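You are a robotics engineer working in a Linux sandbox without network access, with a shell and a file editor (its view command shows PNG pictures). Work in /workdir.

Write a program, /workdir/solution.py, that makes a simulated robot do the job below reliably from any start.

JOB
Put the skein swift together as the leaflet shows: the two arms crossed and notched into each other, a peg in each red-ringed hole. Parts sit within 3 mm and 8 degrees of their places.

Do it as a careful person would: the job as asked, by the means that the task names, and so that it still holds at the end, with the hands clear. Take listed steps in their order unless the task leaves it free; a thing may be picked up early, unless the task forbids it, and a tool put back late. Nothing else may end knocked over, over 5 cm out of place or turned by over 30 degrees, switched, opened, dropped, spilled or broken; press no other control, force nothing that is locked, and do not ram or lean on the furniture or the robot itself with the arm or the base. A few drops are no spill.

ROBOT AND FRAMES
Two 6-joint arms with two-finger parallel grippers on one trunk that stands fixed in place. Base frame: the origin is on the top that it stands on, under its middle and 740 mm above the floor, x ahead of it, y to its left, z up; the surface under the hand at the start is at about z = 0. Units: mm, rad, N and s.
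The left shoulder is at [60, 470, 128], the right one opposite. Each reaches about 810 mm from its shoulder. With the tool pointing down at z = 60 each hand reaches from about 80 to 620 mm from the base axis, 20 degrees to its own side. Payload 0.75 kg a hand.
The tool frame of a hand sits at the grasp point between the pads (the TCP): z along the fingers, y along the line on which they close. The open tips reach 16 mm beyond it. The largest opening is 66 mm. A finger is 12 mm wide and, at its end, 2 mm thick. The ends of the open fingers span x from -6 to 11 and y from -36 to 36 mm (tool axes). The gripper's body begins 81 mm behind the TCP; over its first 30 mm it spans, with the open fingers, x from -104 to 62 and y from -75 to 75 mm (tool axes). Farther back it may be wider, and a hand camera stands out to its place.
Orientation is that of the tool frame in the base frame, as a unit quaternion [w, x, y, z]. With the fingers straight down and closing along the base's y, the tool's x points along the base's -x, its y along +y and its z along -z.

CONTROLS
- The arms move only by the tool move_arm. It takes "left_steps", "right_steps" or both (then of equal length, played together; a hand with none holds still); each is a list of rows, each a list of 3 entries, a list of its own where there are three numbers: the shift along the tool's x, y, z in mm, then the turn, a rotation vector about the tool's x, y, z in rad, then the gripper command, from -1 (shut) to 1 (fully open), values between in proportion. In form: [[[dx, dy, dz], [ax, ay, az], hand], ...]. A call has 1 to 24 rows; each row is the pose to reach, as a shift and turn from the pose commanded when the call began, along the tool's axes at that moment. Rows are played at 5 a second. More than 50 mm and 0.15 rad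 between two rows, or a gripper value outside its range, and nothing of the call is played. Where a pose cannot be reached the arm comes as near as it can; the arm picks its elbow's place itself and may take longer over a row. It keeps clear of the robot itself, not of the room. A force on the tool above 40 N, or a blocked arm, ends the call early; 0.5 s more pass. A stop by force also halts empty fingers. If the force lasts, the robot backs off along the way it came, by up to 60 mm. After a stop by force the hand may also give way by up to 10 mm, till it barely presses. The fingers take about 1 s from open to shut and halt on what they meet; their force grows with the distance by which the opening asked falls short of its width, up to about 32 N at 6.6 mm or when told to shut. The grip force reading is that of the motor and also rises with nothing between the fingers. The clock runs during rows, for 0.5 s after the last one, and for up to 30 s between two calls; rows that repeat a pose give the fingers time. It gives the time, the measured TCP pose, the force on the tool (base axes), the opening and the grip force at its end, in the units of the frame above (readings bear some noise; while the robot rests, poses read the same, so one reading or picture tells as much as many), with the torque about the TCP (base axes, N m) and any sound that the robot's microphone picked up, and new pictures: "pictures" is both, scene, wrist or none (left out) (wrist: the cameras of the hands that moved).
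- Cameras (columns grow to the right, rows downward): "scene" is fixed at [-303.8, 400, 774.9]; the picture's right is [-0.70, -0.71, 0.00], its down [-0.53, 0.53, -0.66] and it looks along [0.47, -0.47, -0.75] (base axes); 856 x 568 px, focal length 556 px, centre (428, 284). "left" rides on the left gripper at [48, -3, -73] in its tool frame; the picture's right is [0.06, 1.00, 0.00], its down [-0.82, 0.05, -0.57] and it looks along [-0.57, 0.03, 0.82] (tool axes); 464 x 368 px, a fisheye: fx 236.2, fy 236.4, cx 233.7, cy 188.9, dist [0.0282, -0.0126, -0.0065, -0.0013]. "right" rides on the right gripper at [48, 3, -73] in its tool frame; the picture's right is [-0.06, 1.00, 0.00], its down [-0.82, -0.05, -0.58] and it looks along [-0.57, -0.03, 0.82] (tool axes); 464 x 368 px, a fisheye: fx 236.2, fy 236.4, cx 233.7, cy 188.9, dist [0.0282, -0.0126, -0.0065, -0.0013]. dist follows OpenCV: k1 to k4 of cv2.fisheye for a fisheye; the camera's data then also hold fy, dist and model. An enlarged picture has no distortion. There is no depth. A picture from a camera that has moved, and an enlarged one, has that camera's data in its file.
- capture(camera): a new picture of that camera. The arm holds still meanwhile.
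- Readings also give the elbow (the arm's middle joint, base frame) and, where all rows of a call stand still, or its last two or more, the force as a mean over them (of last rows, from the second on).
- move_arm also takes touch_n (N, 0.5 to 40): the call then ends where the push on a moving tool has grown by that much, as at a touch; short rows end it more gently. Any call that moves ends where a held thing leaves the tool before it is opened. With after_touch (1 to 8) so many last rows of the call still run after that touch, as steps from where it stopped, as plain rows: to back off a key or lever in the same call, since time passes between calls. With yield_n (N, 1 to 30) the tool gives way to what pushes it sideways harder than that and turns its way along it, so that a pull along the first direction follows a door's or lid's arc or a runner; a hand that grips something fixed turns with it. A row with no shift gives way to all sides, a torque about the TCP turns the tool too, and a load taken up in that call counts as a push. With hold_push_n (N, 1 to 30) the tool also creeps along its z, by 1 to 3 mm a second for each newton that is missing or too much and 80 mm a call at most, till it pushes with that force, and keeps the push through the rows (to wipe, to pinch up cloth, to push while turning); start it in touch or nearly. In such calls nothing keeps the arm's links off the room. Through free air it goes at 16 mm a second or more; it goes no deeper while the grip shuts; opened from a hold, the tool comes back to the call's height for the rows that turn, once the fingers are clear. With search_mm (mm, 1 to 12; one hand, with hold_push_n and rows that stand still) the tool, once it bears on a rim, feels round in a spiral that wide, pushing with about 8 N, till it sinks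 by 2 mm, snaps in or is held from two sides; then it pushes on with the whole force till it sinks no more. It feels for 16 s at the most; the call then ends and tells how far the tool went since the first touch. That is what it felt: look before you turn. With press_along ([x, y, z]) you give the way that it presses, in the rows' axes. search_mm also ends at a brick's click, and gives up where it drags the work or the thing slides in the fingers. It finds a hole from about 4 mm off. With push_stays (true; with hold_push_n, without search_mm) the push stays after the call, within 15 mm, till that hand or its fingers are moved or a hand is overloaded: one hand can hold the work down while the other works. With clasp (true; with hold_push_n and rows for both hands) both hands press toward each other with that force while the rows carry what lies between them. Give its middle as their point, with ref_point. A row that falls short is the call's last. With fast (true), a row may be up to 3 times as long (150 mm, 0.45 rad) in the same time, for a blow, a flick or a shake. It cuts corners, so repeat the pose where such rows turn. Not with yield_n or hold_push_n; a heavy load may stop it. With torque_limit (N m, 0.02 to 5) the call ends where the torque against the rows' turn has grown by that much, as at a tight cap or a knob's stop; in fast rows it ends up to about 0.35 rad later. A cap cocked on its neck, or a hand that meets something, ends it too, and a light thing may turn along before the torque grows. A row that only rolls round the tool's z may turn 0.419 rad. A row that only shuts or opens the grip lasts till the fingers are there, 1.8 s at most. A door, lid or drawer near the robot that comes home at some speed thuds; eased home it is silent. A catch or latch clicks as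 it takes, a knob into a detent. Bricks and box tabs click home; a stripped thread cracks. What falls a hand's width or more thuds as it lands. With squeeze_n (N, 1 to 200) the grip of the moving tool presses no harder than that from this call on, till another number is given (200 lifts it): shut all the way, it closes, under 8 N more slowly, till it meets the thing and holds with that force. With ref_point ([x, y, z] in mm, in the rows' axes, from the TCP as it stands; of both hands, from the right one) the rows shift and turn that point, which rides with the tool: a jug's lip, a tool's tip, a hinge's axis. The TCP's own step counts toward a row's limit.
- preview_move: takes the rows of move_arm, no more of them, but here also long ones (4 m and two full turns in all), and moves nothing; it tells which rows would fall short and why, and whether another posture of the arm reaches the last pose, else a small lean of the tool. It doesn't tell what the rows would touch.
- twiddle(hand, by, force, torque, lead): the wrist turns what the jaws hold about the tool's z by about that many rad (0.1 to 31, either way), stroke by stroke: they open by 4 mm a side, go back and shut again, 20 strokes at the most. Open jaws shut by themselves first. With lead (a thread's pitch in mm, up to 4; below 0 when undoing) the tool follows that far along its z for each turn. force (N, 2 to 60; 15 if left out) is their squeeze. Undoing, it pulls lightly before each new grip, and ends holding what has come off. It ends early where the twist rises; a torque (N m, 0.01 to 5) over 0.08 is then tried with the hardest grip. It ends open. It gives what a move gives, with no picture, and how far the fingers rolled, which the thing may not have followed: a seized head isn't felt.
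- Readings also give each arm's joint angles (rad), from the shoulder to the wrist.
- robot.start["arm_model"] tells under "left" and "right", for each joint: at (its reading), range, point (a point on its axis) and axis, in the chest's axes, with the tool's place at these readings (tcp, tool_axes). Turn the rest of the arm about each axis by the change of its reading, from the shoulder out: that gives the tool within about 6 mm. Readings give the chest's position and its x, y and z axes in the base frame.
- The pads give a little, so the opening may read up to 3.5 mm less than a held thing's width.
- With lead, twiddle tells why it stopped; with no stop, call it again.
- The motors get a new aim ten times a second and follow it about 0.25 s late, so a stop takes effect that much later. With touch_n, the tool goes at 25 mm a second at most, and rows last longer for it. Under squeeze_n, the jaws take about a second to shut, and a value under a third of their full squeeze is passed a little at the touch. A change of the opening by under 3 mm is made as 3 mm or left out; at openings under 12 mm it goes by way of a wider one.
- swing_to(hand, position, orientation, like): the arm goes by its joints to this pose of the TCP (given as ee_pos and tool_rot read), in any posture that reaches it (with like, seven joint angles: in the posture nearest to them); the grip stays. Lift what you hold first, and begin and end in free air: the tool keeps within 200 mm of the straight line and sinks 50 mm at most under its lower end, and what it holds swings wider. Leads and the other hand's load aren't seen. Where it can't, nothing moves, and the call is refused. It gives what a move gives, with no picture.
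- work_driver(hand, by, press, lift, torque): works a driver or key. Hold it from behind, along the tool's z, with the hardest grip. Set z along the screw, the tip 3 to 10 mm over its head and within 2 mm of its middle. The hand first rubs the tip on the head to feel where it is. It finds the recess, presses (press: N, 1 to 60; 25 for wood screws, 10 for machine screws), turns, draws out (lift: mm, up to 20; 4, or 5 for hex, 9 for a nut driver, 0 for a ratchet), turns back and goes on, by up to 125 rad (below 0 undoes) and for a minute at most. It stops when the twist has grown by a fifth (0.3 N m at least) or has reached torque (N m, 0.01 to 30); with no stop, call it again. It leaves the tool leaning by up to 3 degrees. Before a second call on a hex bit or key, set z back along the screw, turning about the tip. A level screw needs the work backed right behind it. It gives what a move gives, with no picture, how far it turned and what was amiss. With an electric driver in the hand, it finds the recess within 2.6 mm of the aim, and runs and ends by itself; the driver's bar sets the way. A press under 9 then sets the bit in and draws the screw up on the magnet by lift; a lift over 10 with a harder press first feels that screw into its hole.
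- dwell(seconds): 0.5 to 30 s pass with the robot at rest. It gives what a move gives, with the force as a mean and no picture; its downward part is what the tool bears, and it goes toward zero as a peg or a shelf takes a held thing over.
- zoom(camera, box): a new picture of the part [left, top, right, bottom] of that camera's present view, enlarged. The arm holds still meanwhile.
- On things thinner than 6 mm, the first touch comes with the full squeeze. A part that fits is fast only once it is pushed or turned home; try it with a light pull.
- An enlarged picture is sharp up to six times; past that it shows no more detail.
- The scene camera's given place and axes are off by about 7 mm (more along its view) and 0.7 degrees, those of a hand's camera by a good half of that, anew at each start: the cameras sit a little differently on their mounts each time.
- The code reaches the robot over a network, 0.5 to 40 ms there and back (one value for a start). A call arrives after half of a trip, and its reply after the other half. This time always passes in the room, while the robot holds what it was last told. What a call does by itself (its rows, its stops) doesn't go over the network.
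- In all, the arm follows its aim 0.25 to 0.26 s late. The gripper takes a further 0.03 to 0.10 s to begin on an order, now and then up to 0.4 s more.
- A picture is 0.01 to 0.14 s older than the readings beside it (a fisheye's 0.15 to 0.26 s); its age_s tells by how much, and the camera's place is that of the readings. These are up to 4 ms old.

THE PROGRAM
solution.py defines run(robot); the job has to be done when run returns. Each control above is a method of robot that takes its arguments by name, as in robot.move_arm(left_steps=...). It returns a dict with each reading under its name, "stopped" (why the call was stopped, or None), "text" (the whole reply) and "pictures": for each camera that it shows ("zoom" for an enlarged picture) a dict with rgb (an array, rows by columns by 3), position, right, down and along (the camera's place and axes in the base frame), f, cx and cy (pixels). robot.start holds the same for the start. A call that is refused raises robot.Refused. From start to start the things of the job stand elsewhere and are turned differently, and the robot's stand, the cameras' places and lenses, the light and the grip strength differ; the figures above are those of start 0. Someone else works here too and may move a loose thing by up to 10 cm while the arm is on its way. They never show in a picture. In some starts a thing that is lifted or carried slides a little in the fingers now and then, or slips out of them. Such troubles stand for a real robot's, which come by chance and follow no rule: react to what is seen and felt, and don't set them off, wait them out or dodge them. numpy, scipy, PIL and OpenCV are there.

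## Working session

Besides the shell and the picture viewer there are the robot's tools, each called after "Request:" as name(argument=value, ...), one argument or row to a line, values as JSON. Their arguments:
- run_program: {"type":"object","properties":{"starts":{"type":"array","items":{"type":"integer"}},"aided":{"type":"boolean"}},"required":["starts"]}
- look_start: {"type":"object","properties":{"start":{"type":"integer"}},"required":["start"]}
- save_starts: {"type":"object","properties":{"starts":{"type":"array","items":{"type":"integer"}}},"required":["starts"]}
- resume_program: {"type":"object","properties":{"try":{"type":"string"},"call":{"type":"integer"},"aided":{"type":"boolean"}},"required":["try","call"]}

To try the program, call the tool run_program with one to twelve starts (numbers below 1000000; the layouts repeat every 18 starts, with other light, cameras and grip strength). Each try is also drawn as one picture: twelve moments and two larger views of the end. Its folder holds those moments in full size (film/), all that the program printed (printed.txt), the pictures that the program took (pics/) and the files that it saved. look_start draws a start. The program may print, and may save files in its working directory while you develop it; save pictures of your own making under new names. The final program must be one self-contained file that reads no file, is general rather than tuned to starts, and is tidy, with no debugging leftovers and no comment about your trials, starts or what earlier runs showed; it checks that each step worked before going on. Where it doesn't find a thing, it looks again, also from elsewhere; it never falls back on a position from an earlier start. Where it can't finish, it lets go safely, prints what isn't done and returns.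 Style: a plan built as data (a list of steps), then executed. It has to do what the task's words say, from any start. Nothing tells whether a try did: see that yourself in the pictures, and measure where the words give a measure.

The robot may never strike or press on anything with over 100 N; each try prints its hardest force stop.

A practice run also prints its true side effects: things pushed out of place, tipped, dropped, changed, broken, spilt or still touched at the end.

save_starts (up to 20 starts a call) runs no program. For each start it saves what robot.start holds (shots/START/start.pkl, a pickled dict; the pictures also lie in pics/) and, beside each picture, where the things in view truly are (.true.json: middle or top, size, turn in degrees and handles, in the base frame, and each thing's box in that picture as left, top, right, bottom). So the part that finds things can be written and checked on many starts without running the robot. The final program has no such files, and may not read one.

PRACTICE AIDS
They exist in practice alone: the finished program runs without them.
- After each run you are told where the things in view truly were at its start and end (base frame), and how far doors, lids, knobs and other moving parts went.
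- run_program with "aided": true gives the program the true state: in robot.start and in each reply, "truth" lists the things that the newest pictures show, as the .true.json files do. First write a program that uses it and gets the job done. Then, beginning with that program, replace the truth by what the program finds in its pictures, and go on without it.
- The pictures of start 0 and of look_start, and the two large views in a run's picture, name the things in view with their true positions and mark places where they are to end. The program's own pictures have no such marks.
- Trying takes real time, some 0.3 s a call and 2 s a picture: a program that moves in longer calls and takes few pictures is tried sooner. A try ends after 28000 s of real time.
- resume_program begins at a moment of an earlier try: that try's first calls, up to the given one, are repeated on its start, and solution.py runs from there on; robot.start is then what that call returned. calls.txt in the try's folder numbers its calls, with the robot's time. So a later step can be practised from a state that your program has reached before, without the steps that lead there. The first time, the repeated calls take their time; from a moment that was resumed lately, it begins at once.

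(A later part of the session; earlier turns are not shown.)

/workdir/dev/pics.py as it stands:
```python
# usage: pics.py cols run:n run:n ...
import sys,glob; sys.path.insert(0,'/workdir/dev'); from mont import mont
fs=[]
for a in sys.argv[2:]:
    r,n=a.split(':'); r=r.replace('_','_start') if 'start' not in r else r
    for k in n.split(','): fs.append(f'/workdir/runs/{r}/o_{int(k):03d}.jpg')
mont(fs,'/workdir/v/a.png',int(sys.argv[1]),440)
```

Request:
run_program(
  starts=[53,49,44,20],
)

```text
start 53: the program ran to its end; ended at 634 s after 370 calls; force stops 0; side effects: none; picture: runs/022_start53/film.png
truly, at the start (base frame, mm): swift foot middle [434.0, 39.0, 38.0], turned 114.0 degrees; dark arm middle [441.0, -215.0, 10.0], turned -162.0 degrees; pale arm middle [424.0, -327.0, 10.0], turned -174.0 degrees; swift peg middle [432.0, 205.0, 54.0], turned 97.0 degrees; swift peg middle [362.0, 197.0, 54.0], turned 97.0 degrees; swift peg middle [425.0, 265.0, 54.0], turned 97.0 degrees; swift peg middle [355.0, 257.0, 54.0], turned 97.0 degrees; peg block middle [394.0, 231.0, 12.0], turned 97.0 degrees; swift leaflet middle [185.0, 91.0, 133.0], turned 83.0 degrees
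truly, at the end (base frame, mm): swift foot middle [502.0, 4.0, 38.0], turned 113.0 degrees; dark arm middle [502.0, 3.0, 52.0], turned 35.0 degrees; pale arm middle [503.0, 3.0, 52.0], turned 125.0 degrees; swift peg middle [408.0, -62.0, 92.0], turned 94.0 degrees; swift peg middle [437.0, 97.0, 92.0], turned -11.0 degrees; swift peg middle [597.0, 68.0, 92.0], turned -51.0 degrees; swift peg middle [568.0, -92.0, 91.0], turned -21.0 degrees; peg block middle [393.0, 229.0, 12.0], turned 97.0 degrees
[38] put the dark arm on the foot's pin: the foot is not where it was
[108] notch the pale arm into the dark one: stopped in row 9 (right hand): the held thing left the tool; the commanded pose is now the measured one
[370] The swift is put together.
[370] robot time 634.5 cpu 65

start 49: the program ran to its end; ended at 489 s after 303 calls; force stops 0; side effects: none; picture: runs/022_start49/film.png
truly, at the start (base frame, mm): swift foot middle [413.0, 12.0, 38.0], turned 65.0 degrees; dark arm middle [320.0, -216.0, 10.0], turned 177.0 degrees; pale arm middle [381.0, -354.0, 10.0], turned 161.0 degrees; swift peg middle [474.0, 168.0, 54.0], turned 94.0 degrees; swift peg middle [405.0, 163.0, 54.0], turned 94.0 degrees; swift peg middle [471.0, 227.0, 54.0], turned 94.0 degrees; swift peg middle [401.0, 223.0, 54.0], turned 94.0 degrees; swift leaflet middle [184.0, 86.0, 133.0], turned 91.0 degrees; peg block middle [438.0, 195.0, 12.0], turned 94.0 degrees
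truly, at the end (base frame, mm): swift foot middle [413.0, 12.0, 38.0], turned 65.0 degrees; dark arm middle [414.0, 12.0, 52.0], turned 157.0 degrees; pale arm middle [414.0, 12.0, 52.0], turned 66.0 degrees; swift peg middle [460.0, 118.0, 91.0], turned 113.0 degrees; swift peg middle [520.0, -33.0, 92.0], turned 64.0 degrees; swift peg middle [308.0, 58.0, 92.0], turned 128.0 degrees; swift peg middle [367.0, -93.0, 92.0], turned 98.0 degrees
[131] put peg 1 of 4 in a red-ringed hole: the peg 3 and the dark arm cannot both be seen
[303] The swift is put together.
[303] robot time 488.5 cpu 60

start 44: the program ran to its end; ended at 498 s after 326 calls; force stops 0; side effects: none; picture: runs/022_start44/film.png
truly, at the start (base frame, mm): swift foot middle [136.0, -85.0, 38.0], turned -100.0 degrees; dark arm middle [148.0, 203.0, 10.0], turned -1.0 degrees; pale arm middle [150.0, 275.0, 10.0], turned 7.0 degrees; swift peg middle [65.0, -239.0, 54.0], turned -96.0 degrees; swift peg middle [134.0, -246.0, 54.0], turned -96.0 degrees; swift peg middle [59.0, -299.0, 54.0], turned -96.0 degrees; swift peg middle [128.0, -306.0, 54.0], turned -96.0 degrees; peg block middle [97.0, -272.0, 12.0], turned -96.0 degrees; swift leaflet middle [403.0, -84.0, 133.0], turned -70.0 degrees
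truly, at the end (base frame, mm): swift foot middle [136.0, -85.0, 38.0], turned -100.0 degrees; dark arm middle [136.0, -85.0, 52.0], turned 118.0 degrees; pale arm middle [137.0, -85.0, 52.0], turned -152.0 degrees; swift peg middle [35.0, -138.0, 92.0], turned -77.0 degrees; swift peg middle [190.0, -187.0, 92.0], turned -108.0 degrees; swift peg middle [239.0, -31.0, 91.0], turned 0.0 degrees; swift peg middle [82.0, 16.0, 92.0], turned -95.0 degrees
[84] notch the pale arm into the dark one: stopped in row 7 (left hand): the held thing left the tool; the commanded pose is now the measured one
[326] The swift is put together.
[326] robot time 497.9 cpu 73

start 20: the program ran to its end; ended at 446 s after 274 calls; force stops 0; side effects: none; picture: runs/022_start20/film.png
truly, at the start (base frame, mm): swift foot middle [77.0, 156.0, 38.0], turned 90.0 degrees; dark arm middle [122.0, -100.0, 10.0], turned -171.0 degrees; pale arm middle [53.0, -248.0, 10.0], turned 166.0 degrees; swift peg middle [234.0, 326.0, 54.0], turned 112.0 degrees; swift peg middle [169.0, 300.0, 54.0], turned 112.0 degrees; swift peg middle [212.0, 382.0, 54.0], turned 112.0 degrees; swift peg middle [147.0, 356.0, 54.0], turned 112.0 degrees; peg block middle [190.0, 341.0, 12.0], turned 112.0 degrees
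truly, at the end (base frame, mm): swift foot middle [77.0, 156.0, 38.0], turned 90.0 degrees; dark arm middle [77.0, 156.0, 52.0], turned 16.0 degrees; pale arm middle [77.0, 156.0, 52.0], turned -75.0 degrees; swift peg middle [107.0, 45.0, 91.0], turned 106.0 degrees; swift peg middle [-33.0, 125.0, 92.0], turned -164.0 degrees; swift peg middle [188.0, 187.0, 92.0], turned -178.0 degrees; swift peg middle [47.0, 267.0, 92.0], turned -72.0 degrees; peg block middle [192.0, 340.0, 12.0], turned 113.0 degrees
[274] The swift is put together.
[274] robot time 446.2 cpu 61
```

```bash
cd /workdir && cat dev/show.py; python3 dev/show.py 022_start53 20 45 | cut -c1-170; echo ------; python3 dev/show.py 022_start49 112 150 | cut -c1-170
```

```text
# usage: show.py run a b  -> debug lines for calls a..b
import sys,re
run,a,b=sys.argv[1],int(sys.argv[2]),int(sys.argv[3]); pat=sys.argv[4] if len(sys.argv)>4 else ''
for l in open(f'/workdir/runs/{run}/debug.txt'):
    m=re.match(r'\[(\d+)\]',l)
    if m and a<=int(m[1])<=b and re.search(pat,l) and 'CHECKPOINT' not in l: print(re.sub(r' +',' ',re.sub(r' [0-9.]+s$','',re.sub(r' dq \[.*?\]','',l.rstrip())))[:170])
[20] spot foot FAIL s0.22 n150 e2.05 
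[20] route left 1 -> [-0.7 0.4 1.4 -0.3 1. -2.4]
[21] move left tcp [424.9 80.3 137.3] err [ 0. 0.3 -3.3] F [-6.9, 6.5, -1.2] w 65.9
[22] spot foot FAIL s0.14 n169 e2.12 
[22] survey foot[434.9 40.9]1 dark arm[ 440.6 -216.6]17 pale arm[ 423.5 -329.9]5 peg block[395.6 233.5]96 leaflet[181. 92.8]84
[22] best_turn -150 from 1
[22] choose right dark arm seat 0 pick -9.2 total -8.2 lean -25
[22] route left 1 -> [ 0. -0.1 1.3 0. 2. 0. ]
[23] move left tcp [336.8 472.1 356.9] err [0.1 2.2 0.2] F [1.9, -0.6, -6.0] w 65.9
[23] route right 1 -> [ 0.7 0. 2.1 -0.3 0.6 -2.5]
[25] move right tcp [ 376.1 -235.3 81.4] err [-0.8 0.7 -1.2] F [0.1, 0.4, 4.1] w 48.1
[26] learn [ 0. -0.2 -0. -0.4 -0.5 -1.3] [-0.2 -0.1 -0. 0.8 0.2 -1.4] [15.9 0.9]
[26] spot dark arm ok s0.99 n208 e0.50 [ 440.3 -213.7 1.3] yaw17.9 ax[-0.2 0. ] d[-0.3 2.8 1.3]
[26] track dark arm ok s0.99 n208 e0.49 [ 440.3 -213.7 1.2] yaw17.9 ax[-0.2 0. ] d[ 0. 0. -0.]
[27] move right tcp [ 394.3 -226.8 41.5] err [-1.1 1.4 -0.7] F [-5.1, -5.1, 2.1] w 48.1
[28] track dark arm ok s0.98 n256 e0.35 [ 440. -213.7 1.1] yaw17.6 ax[-0.2 -0. ] d[-0.2 0.1 -0.2]
[29] move right tcp [ 402.8 -223.3 19.8] err [-1.9 1.6 -0.5] F [-6.5, -4.9, 2.1] w 48.1
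[30] move right tcp [ 403.8 -224.6 19.8] err [-0.1 1. 0.2] F [-6.3, -4.6, 0.1] w 48.1
[31] track dark arm ok s0.99 n261 e0.27 [ 440.3 -213.7 1. ] yaw17.7 ax[-0.1 0.1] d[ 0.3 -0.1 -0.1]
[32] grip right (0.0,) width 29.7
[33] move right tcp [ 405.1 -227. 63.3] err [ 0.3 -1.6 -1.5] F [1.7, 0.7, -8.8] w 29.7
[34] move right tcp [ 405.4 -225. 64.4] err [0.8 0.6 0.9] F [4.1, 2.4, -5.8] w 29.7
[35] track5 dark arm ok s0.98 n252 e0.29 [ 441.3 -213.4 46.1] yaw-162.5 ax[-0.2 -0.1] d[ 0.5 -0.5 0.3]
[35] see_load right dark arm hold [37.7 -0. 18.8] yaw179.6 ax[-23.7 -0.2]
[35] route right 1 -> [ 0.9 0.6 1.2 -0.2 1. -2.7]
[36] move right tcp [428.9 -21.3 109.6] err [ 0.5 0. -3.2] F [-9.0, -12.3, -2.3] w 29.7
[37] track5 dark arm ok s1.00 n250 e0.28 [461.4 -2.1 91. ] yaw-149.2 ax[0. 0.4] d[0. 0. 0.]
[37] see_load right dark arm hold [37.7 -0. 18.7] yaw179.6 ax[-23.8 -0.2]
[38] spot foot FAIL s0.10 n90 e4.36 
[38] PRINT put the dark arm on the foot's pin: the foot is not where it was
[39] grip right (0.0,) width 29.7
[40] move right tcp [429.3 -22. 123.9] err [ 0.4 -0.8 -7.7] F [-0.1, 1.3, -7.4] w 29.7
[41] move right tcp [429.6 -22.4 139.2] err [ 0.3 -0.4 -6.7] F [0.8, 0.6, -7.1] w 29.7
[42] search foot FAIL 
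[43] search foot ok s0.88 n94 e4.70 [502.4 3.8 0. ] yaw-0.0 ax[ 0.2 -0.3] d[ 67.5 -37.1 0. ]
[43] seek foot True
[43] best_turn -115 from -0
[43] choose right dark arm seat 0 pick 0.0 total 1.3 lean -25
[44] track5 dark arm ok s1.00 n250 e0.29 [461.9 -3.5 119.7] yaw-149.7 ax[0.7 1.7] d[ 0. -0. -0.]
[44] see_load right dark arm hold [37.7 -0. 18.7] yaw179.6 ax[-23.8 -0.3]
[44] route right 3 -> [0.8 0.6 1.1 0.1 1. 2.8]
------
[112] move left tcp [464.5 234.2 111.6] err [-0.1 -0.1 -2.7] F [-6.8, 4.0, 0.1] w 42.0
[113] move left tcp [464.2 234.6 111.3] err [-0.3 0.2 -1.1] F [-6.6, 4.8, -2.2] w 42.0
[114] move left tcp [463.9 233.4 113.8] err [-0.8 -0.8 -0.7] F [1.8, -1.2, -4.8] w 42.0
[115] track peg 3 ok s0.98 n138 e0.30 [475. 229.5 12.9] yaw94.0 ax[-0.4 0.3] d[-0. 0.1 0.6]
[116] move left tcp [476.5 227.4 89.9] err [-1.1 -1. -0.9] F [-6.9, 3.7, 1.3] w 42.0
[117] track peg 3 ok s0.95 n131 e0.24 [475. 229.6 12.8] yaw94.0 ax[-0.3 0.2] d[ 0. 0.1 -0.1]
[118] move left tcp [475.8 229.3 87.9] err [-1.9 1.1 -2.9] F [-1.6, -1.0, 3.6] w 42.0
[119] move left tcp [479.3 227.9 89.9] err [ 1.6 -0.4 -0. ] F [-7.0, 4.5, 0.2] w 42.0
[120] track peg 3 ok s0.97 n132 e0.24 [475.1 229.7 12.8] yaw94.0 ax[-0.3 0.2] d[0.1 0.1 0. ]
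[121] grip left (0.0,) width 18.0
[122] move left tcp [478. 228. 121.1] err [-1.2 0.5 -3.9] F [1.8, -0.9, -6.7] w 18.0
[123] move left tcp [478.5 228.5 124.8] err [-0.7 0.8 -0.2] F [1.7, -0.5, -6.4] w 17.7
[124] track5 peg 3 ok s0.96 n103 e0.30 [474.3 231.9 48. ] yaw-26.1 ax[-0.5 -0.9] d[0.2 1. 0.6]
[124] see_load left peg 3 hold [ 5.5 0.1 76.6] yaw-179.4 ax[29.3 -0.6]
[124] route left 3 -> [-1. 0. 1.8 0. 0.7 -0.1]
[125] move left tcp [421.4 194.8 245. ] err [-0.9 0.7 -0.9] F [2.0, -0.6, -5.9] w 17.7
[126] move left tcp [334.6 156.8 221.9] err [-0.9 0.6 0.2] F [6.6, -7.8, 2.0] w 17.7
[127] move left tcp [315.9 94.3 164.2] err [ 0.1 1.6 -0.7] F [0.2, -1.4, 4.4] w 17.7
[128] track5 peg 3 ok s0.94 n102 e0.30 [313.3 99.4 88. ] yaw-52.7 ax[-1. -0.3] d[0.6 0.6 0.3]
[128] see_load left peg 3 hold [ 6.2 0.1 76.3] yaw-179.1 ax[28.9 -1.2]
[129] spot dark arm ok s0.70 n281 e0.40 [417.8 14.3 43.6] yaw-52.7 ax[ 0.2 -0. ] d[1.6 1.9 0.8]
[130] move left tcp [350.8 100.1 155.7] err [-1.2 -0.8 -0.4] F [-5.5, 6.9, -1.2] w 17.7
[131] track peg 3 ok s0.98 n92 e0.34 [347.4 105. 79.7] yaw-52.6 ax[-0.4 0. ] d[0. 0. 0.1]
[131] track5 dark arm FAIL s0.51 n265 e0.67 
[131] PRINT put peg 1 of 4 in a red-ringed hole: the peg 3 and the dark arm cannot both be seen
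[132] grip left (0.0,) width 17.7
[133] move left tcp [353.8 100.5 178.4] err [3. 0.3 0.5] F [1.3, -2.0, -5.4] w 17.7
[134] move left tcp [356.7 100.6 199.5] err [ 2.9 0.2 -0.8] F [3.0, -1.4, -6.2] w 17.7
[134] choose left peg 3 seat 2 pick 0.0 total 0.3 lean 30
[135] track5 peg 3 ok s0.91 n101 e0.29 [353.8 105.4 123.3] yaw-52.1 ax[-0.7 -0.1] d[ 0. 0. -0.]
[135] see_load left peg 3 hold [ 6.2 0.2 76.2] yaw-179.0 ax[28.9 -1.2]
[135] route left 1 -> [-1. 0. 1.9 0.3 0.8 -0.8]
[136] move left tcp [354. 139.8 165.5] err [1.4 0.9 0.5] F [6.1, -8.7, -1.7] w 17.7
[137] track5 peg 3 ok s0.98 n103 e0.28 [348. 141.5 89.3] yaw-22.8 ax[0.2 0.1] d[-0. 0. -0.]
[137] see_load left peg 3 hold [ 6. 0.1 76.3] yaw-179.0 ax[29. -1.2]
[138] spot dark arm ok s0.98 n234 e0.36 [418.2 14.8 42.8] yaw-52.7 ax[ 0. -0.3] d[ 0.5 0.5 -0.8]
[139] move left tcp [354.9 102.9 156.1] err [ 0.8 -1.1 0.5] F [-4.2, 7.8, -2.7] w 17.7
[140] track peg 3 ok s0.95 n88 e0.36 [349.2 105. 80. ] yaw-22.7 ax[-0.2 0.1] d[0. 0. 0.1]
[140] track dark arm ok s0.95 n195 e0.42 [418.2 14.9 42.5] yaw-52.6 ax[ 0.3 -0.2] d[ 0. 0.1 -0.3]
[140] watch MISS [ 0.7 -1.2 29.9] yaw 29.9 tilt [-0.2 0.1]
[141] move left tcp [355.8 104.9 147.2] err [1.4 0.9 0. ] F [-0.1, -0.6, 4.0] w 17.7
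[142] track peg 3 ok s0.97 n88 e0.36 [350.4 107.2 70.9] yaw-22.5 ax[-0.2 -0.3] d[ 0. 0. -0.]
[142] track dark arm ok s0.96 n196 e0.38 [418.2 14.7 42.3] yaw-52.6 ax[ 0.3 -0.2] d[ 0. -0.2 -0.1]
[142] watch MISS [ 1.9 1.1 20.8] yaw 30.1 tilt [-0.2 -0.3]
[144] move left tcp [354.1 102.8 147.3] err [-0.4 0.3 -0.2] F [-0.4, 1.2, -0.7] w 17.7
[146] move left tcp [354.1 101.8 134.4] err [-0.2 -0.7 0.3] F [-2.2, 2.3, 2.2] w 17.7
[147] track peg 3 ok s1.00 n78 e0.38 [348. 105.7 58.4] yaw-23.0 ax[ 0.4 -1.3] d[-0. 0.1 0. ]
[147] track dark arm ok s0.95 n168 e0.41 [418.6 14.8 43.1] yaw-52.5 ax[-1. 1.5] d[0.3 0. 0.8]
[147] watch MISS [-0.3 -0.8 11.9] yaw 29.5 tilt [ 0.4 -1.3]
[148] stir 0.5 tcp [355.3 103.1 132.4] F [-2.1, 3.3, 0.0]
[149] track peg 3 ok s1.00 n80 e0.38 [349.1 107.4 56.6] yaw-22.7 ax[ 0.2 -1.5] d[ 0.3 -0.1 0.1]
[149] track dark arm ok s0.95 n165 e0.36 [418.4 15.1 42.8] yaw-53.2 ax[ 0.2 -0.3] d[-0.2 0.3 -0.3]
[149] watch MISS [-0.4 0.3 6.1] yaw 30.5 tilt [ 0.2 -1.5]
[149] enter True
[150] move left tcp [355.4 104. 124.6] err [-0.2 -0.6 -0. ] F [6.3, -9.6, -0.5] w 17.7
```

View /workdir/runs/022_start49/film.png

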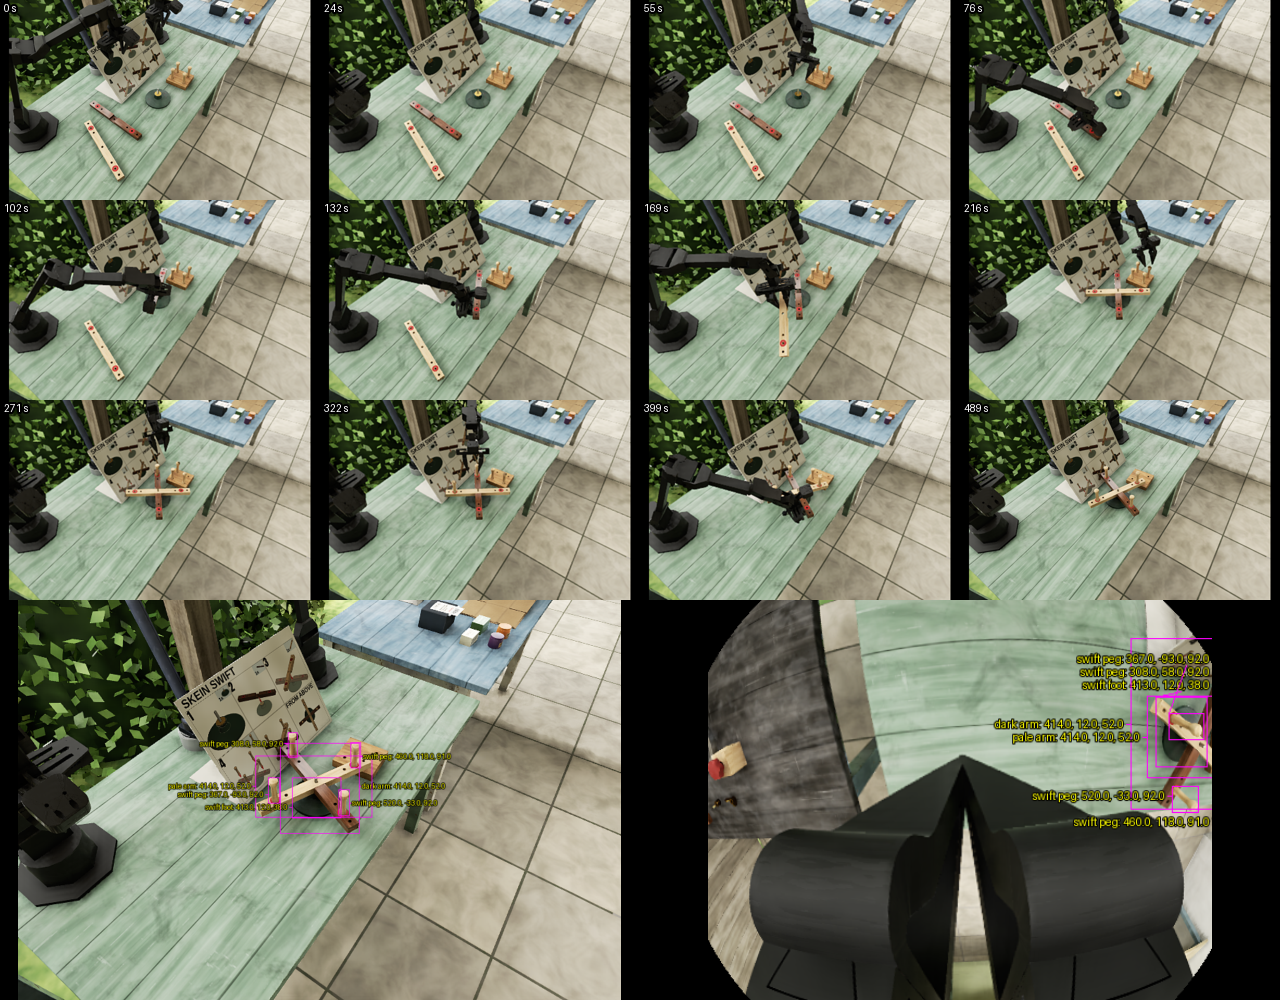

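```bash
cd /workdir && python3 dev/pics.py 4 022_49:129,131,138,140 && python3 dev/show.py 022_start49 0 400 'turn|choose|PRINT' ; python3 dev/show.py 022_start53 0 400 'turn|choose|PRINT'; python3 dev/show.py 022_start20 0 400 'turn|choose|PRINT'; python3 dev/show.py 022_start44 0 400 'turn|choose|PRINT'
```

```text
[23] best_turn 115 from -2
[23] choose right dark arm seat 0 pick -9.7 total -7.4 lean -25
[58] best_turn 15 from -67
[73] turn_cross right now -53
[73] best_turn 0 from -53
[73] choose right pale arm seat 1 pick -9.8 total -8.2 lean -25
[107] best_turn 0 from -53
[107] choose left peg 3 seat 2 pick 0.0 total 0.0 lean 31
[131] PRINT put peg 1 of 4 in a red-ringed hole: the peg 3 and the dark arm cannot both be seen
[134] choose left peg 3 seat 2 pick 0.0 total 0.3 lean 30
[155] best_turn 0 from -53
[155] choose left peg 4 seat 5 pick 0.0 total 0.4 lean 31
[192] best_turn 0 from -52
[192] choose left peg 1 seat 4 pick 0.1 total 0.5 lean 31
[237] best_turn 30 from -53
[251] turn_cross right now -22
[251] best_turn 0 from -22
[251] choose left peg 2 seat 3 pick 1.5 total 4.9 lean 40
[303] PRINT The swift is put together.
[303] PRINT robot time 488.5 cpu 60
[22] best_turn -150 from 1
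[22] choose right dark arm seat 0 pick -9.2 total -8.2 lean -25
[38] PRINT put the dark arm on the foot's pin: the foot is not where it was
[43] best_turn -115 from -0
[43] choose right dark arm seat 0 pick 0.0 total 1.3 lean -25
[72] best_turn -85 from -115
[87] turn_cross right now -156
[87] best_turn -45 from -156
[100] turn_cross right now 158
[100] best_turn 0 from 158
[100] choose right pale arm seat 1 pick -9.5 total -8.3 lean -25
[108] PRINT notch the pale arm into the dark one: stopped in row 9 (right hand): the held thing left the tool; the commanded pose is now the measured one
[113] best_turn 0 from 158
[113] choose right pale arm seat 1 pick -8.8 total -7.7 lean -25
[166] best_turn 0 from 159
[166] choose left peg 3 seat 3 pick 0.0 total 0.2 lean 31
[203] best_turn 0 from 158
[203] choose left peg 4 seat 4 pick 0.1 total 0.6 lean 31
[235] best_turn -45 from 157
[250] turn_cross right now 117
[250] best_turn 0 from 117
[250] choose left peg 2 seat 5 pick 0.0 total 0.7 lean 31
[292] best_turn -115 from 117
[307] turn_cross right now 73
[307] best_turn -50 from 73
[322] turn_cross right now 34
[322] best_turn 0 from 34
[322] choose left peg 1 seat 2 pick 1.4 total 1.8 lean 40
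[370] PRINT The swift is put together.
[370] PRINT robot time 634.5 cpu 65
[23] best_turn -165 from -1
[23] choose left dark arm seat 0 pick -4.5 total -4.4 lean -12
[72] best_turn 0 from -166
[72] choose right pale arm seat 1 pick -9.7 total -8.3 lean -25
[118] best_turn 0 from -165
[118] choose left peg 1 seat 5 pick 0.5 total 0.5 lean 22
[151] best_turn 0 from -163
[151] choose left peg 3 seat 2 pick 0.6 total 0.7 lean 22
[193] best_turn 0 from -163
[193] choose left peg 2 seat 3 pick 0.7 total 0.8 lean 31
[226] best_turn 0 from -164
[226] choose left peg 4 seat 4 pick 0.6 total 1.0 lean 22
[274] PRINT The swift is put together.
[274] PRINT robot time 446.2 cpu 61
[24] best_turn -65 from -1
[24] choose left dark arm seat 0 pick -9.9 total -8.2 lean -12
[72] best_turn 0 from 115
[72] choose left pale arm seat 1 pick -9.7 total -6.8 lean -25
[84] PRINT notch the pale arm into the dark one: stopped in row 7 (left hand): the held thing left the tool; the commanded pose is now the measured one
[89] best_turn 0 from 115
[89] choose left pale arm seat 1 pick -9.7 total -6.5 lean -12
[124] best_turn 0 from 115
[124] choose right peg 3 seat 2 pick 0.2 total 0.2 lean 22
[169] best_turn 0 from 115
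[169] choose right peg 4 seat 4 pick 0.2 total 0.3 lean 22
[202] best_turn 0 from 114
[202] choose right peg 2 seat 5 pick 0.6 total 0.7 lean 22
[275] best_turn 0 from 117
[275] choose right peg 1 seat 3 pick 0.6 total 1.5 lean 22
[326] PRINT The swift is put together.
[326] PRINT robot time 497.9 cpu 73
```

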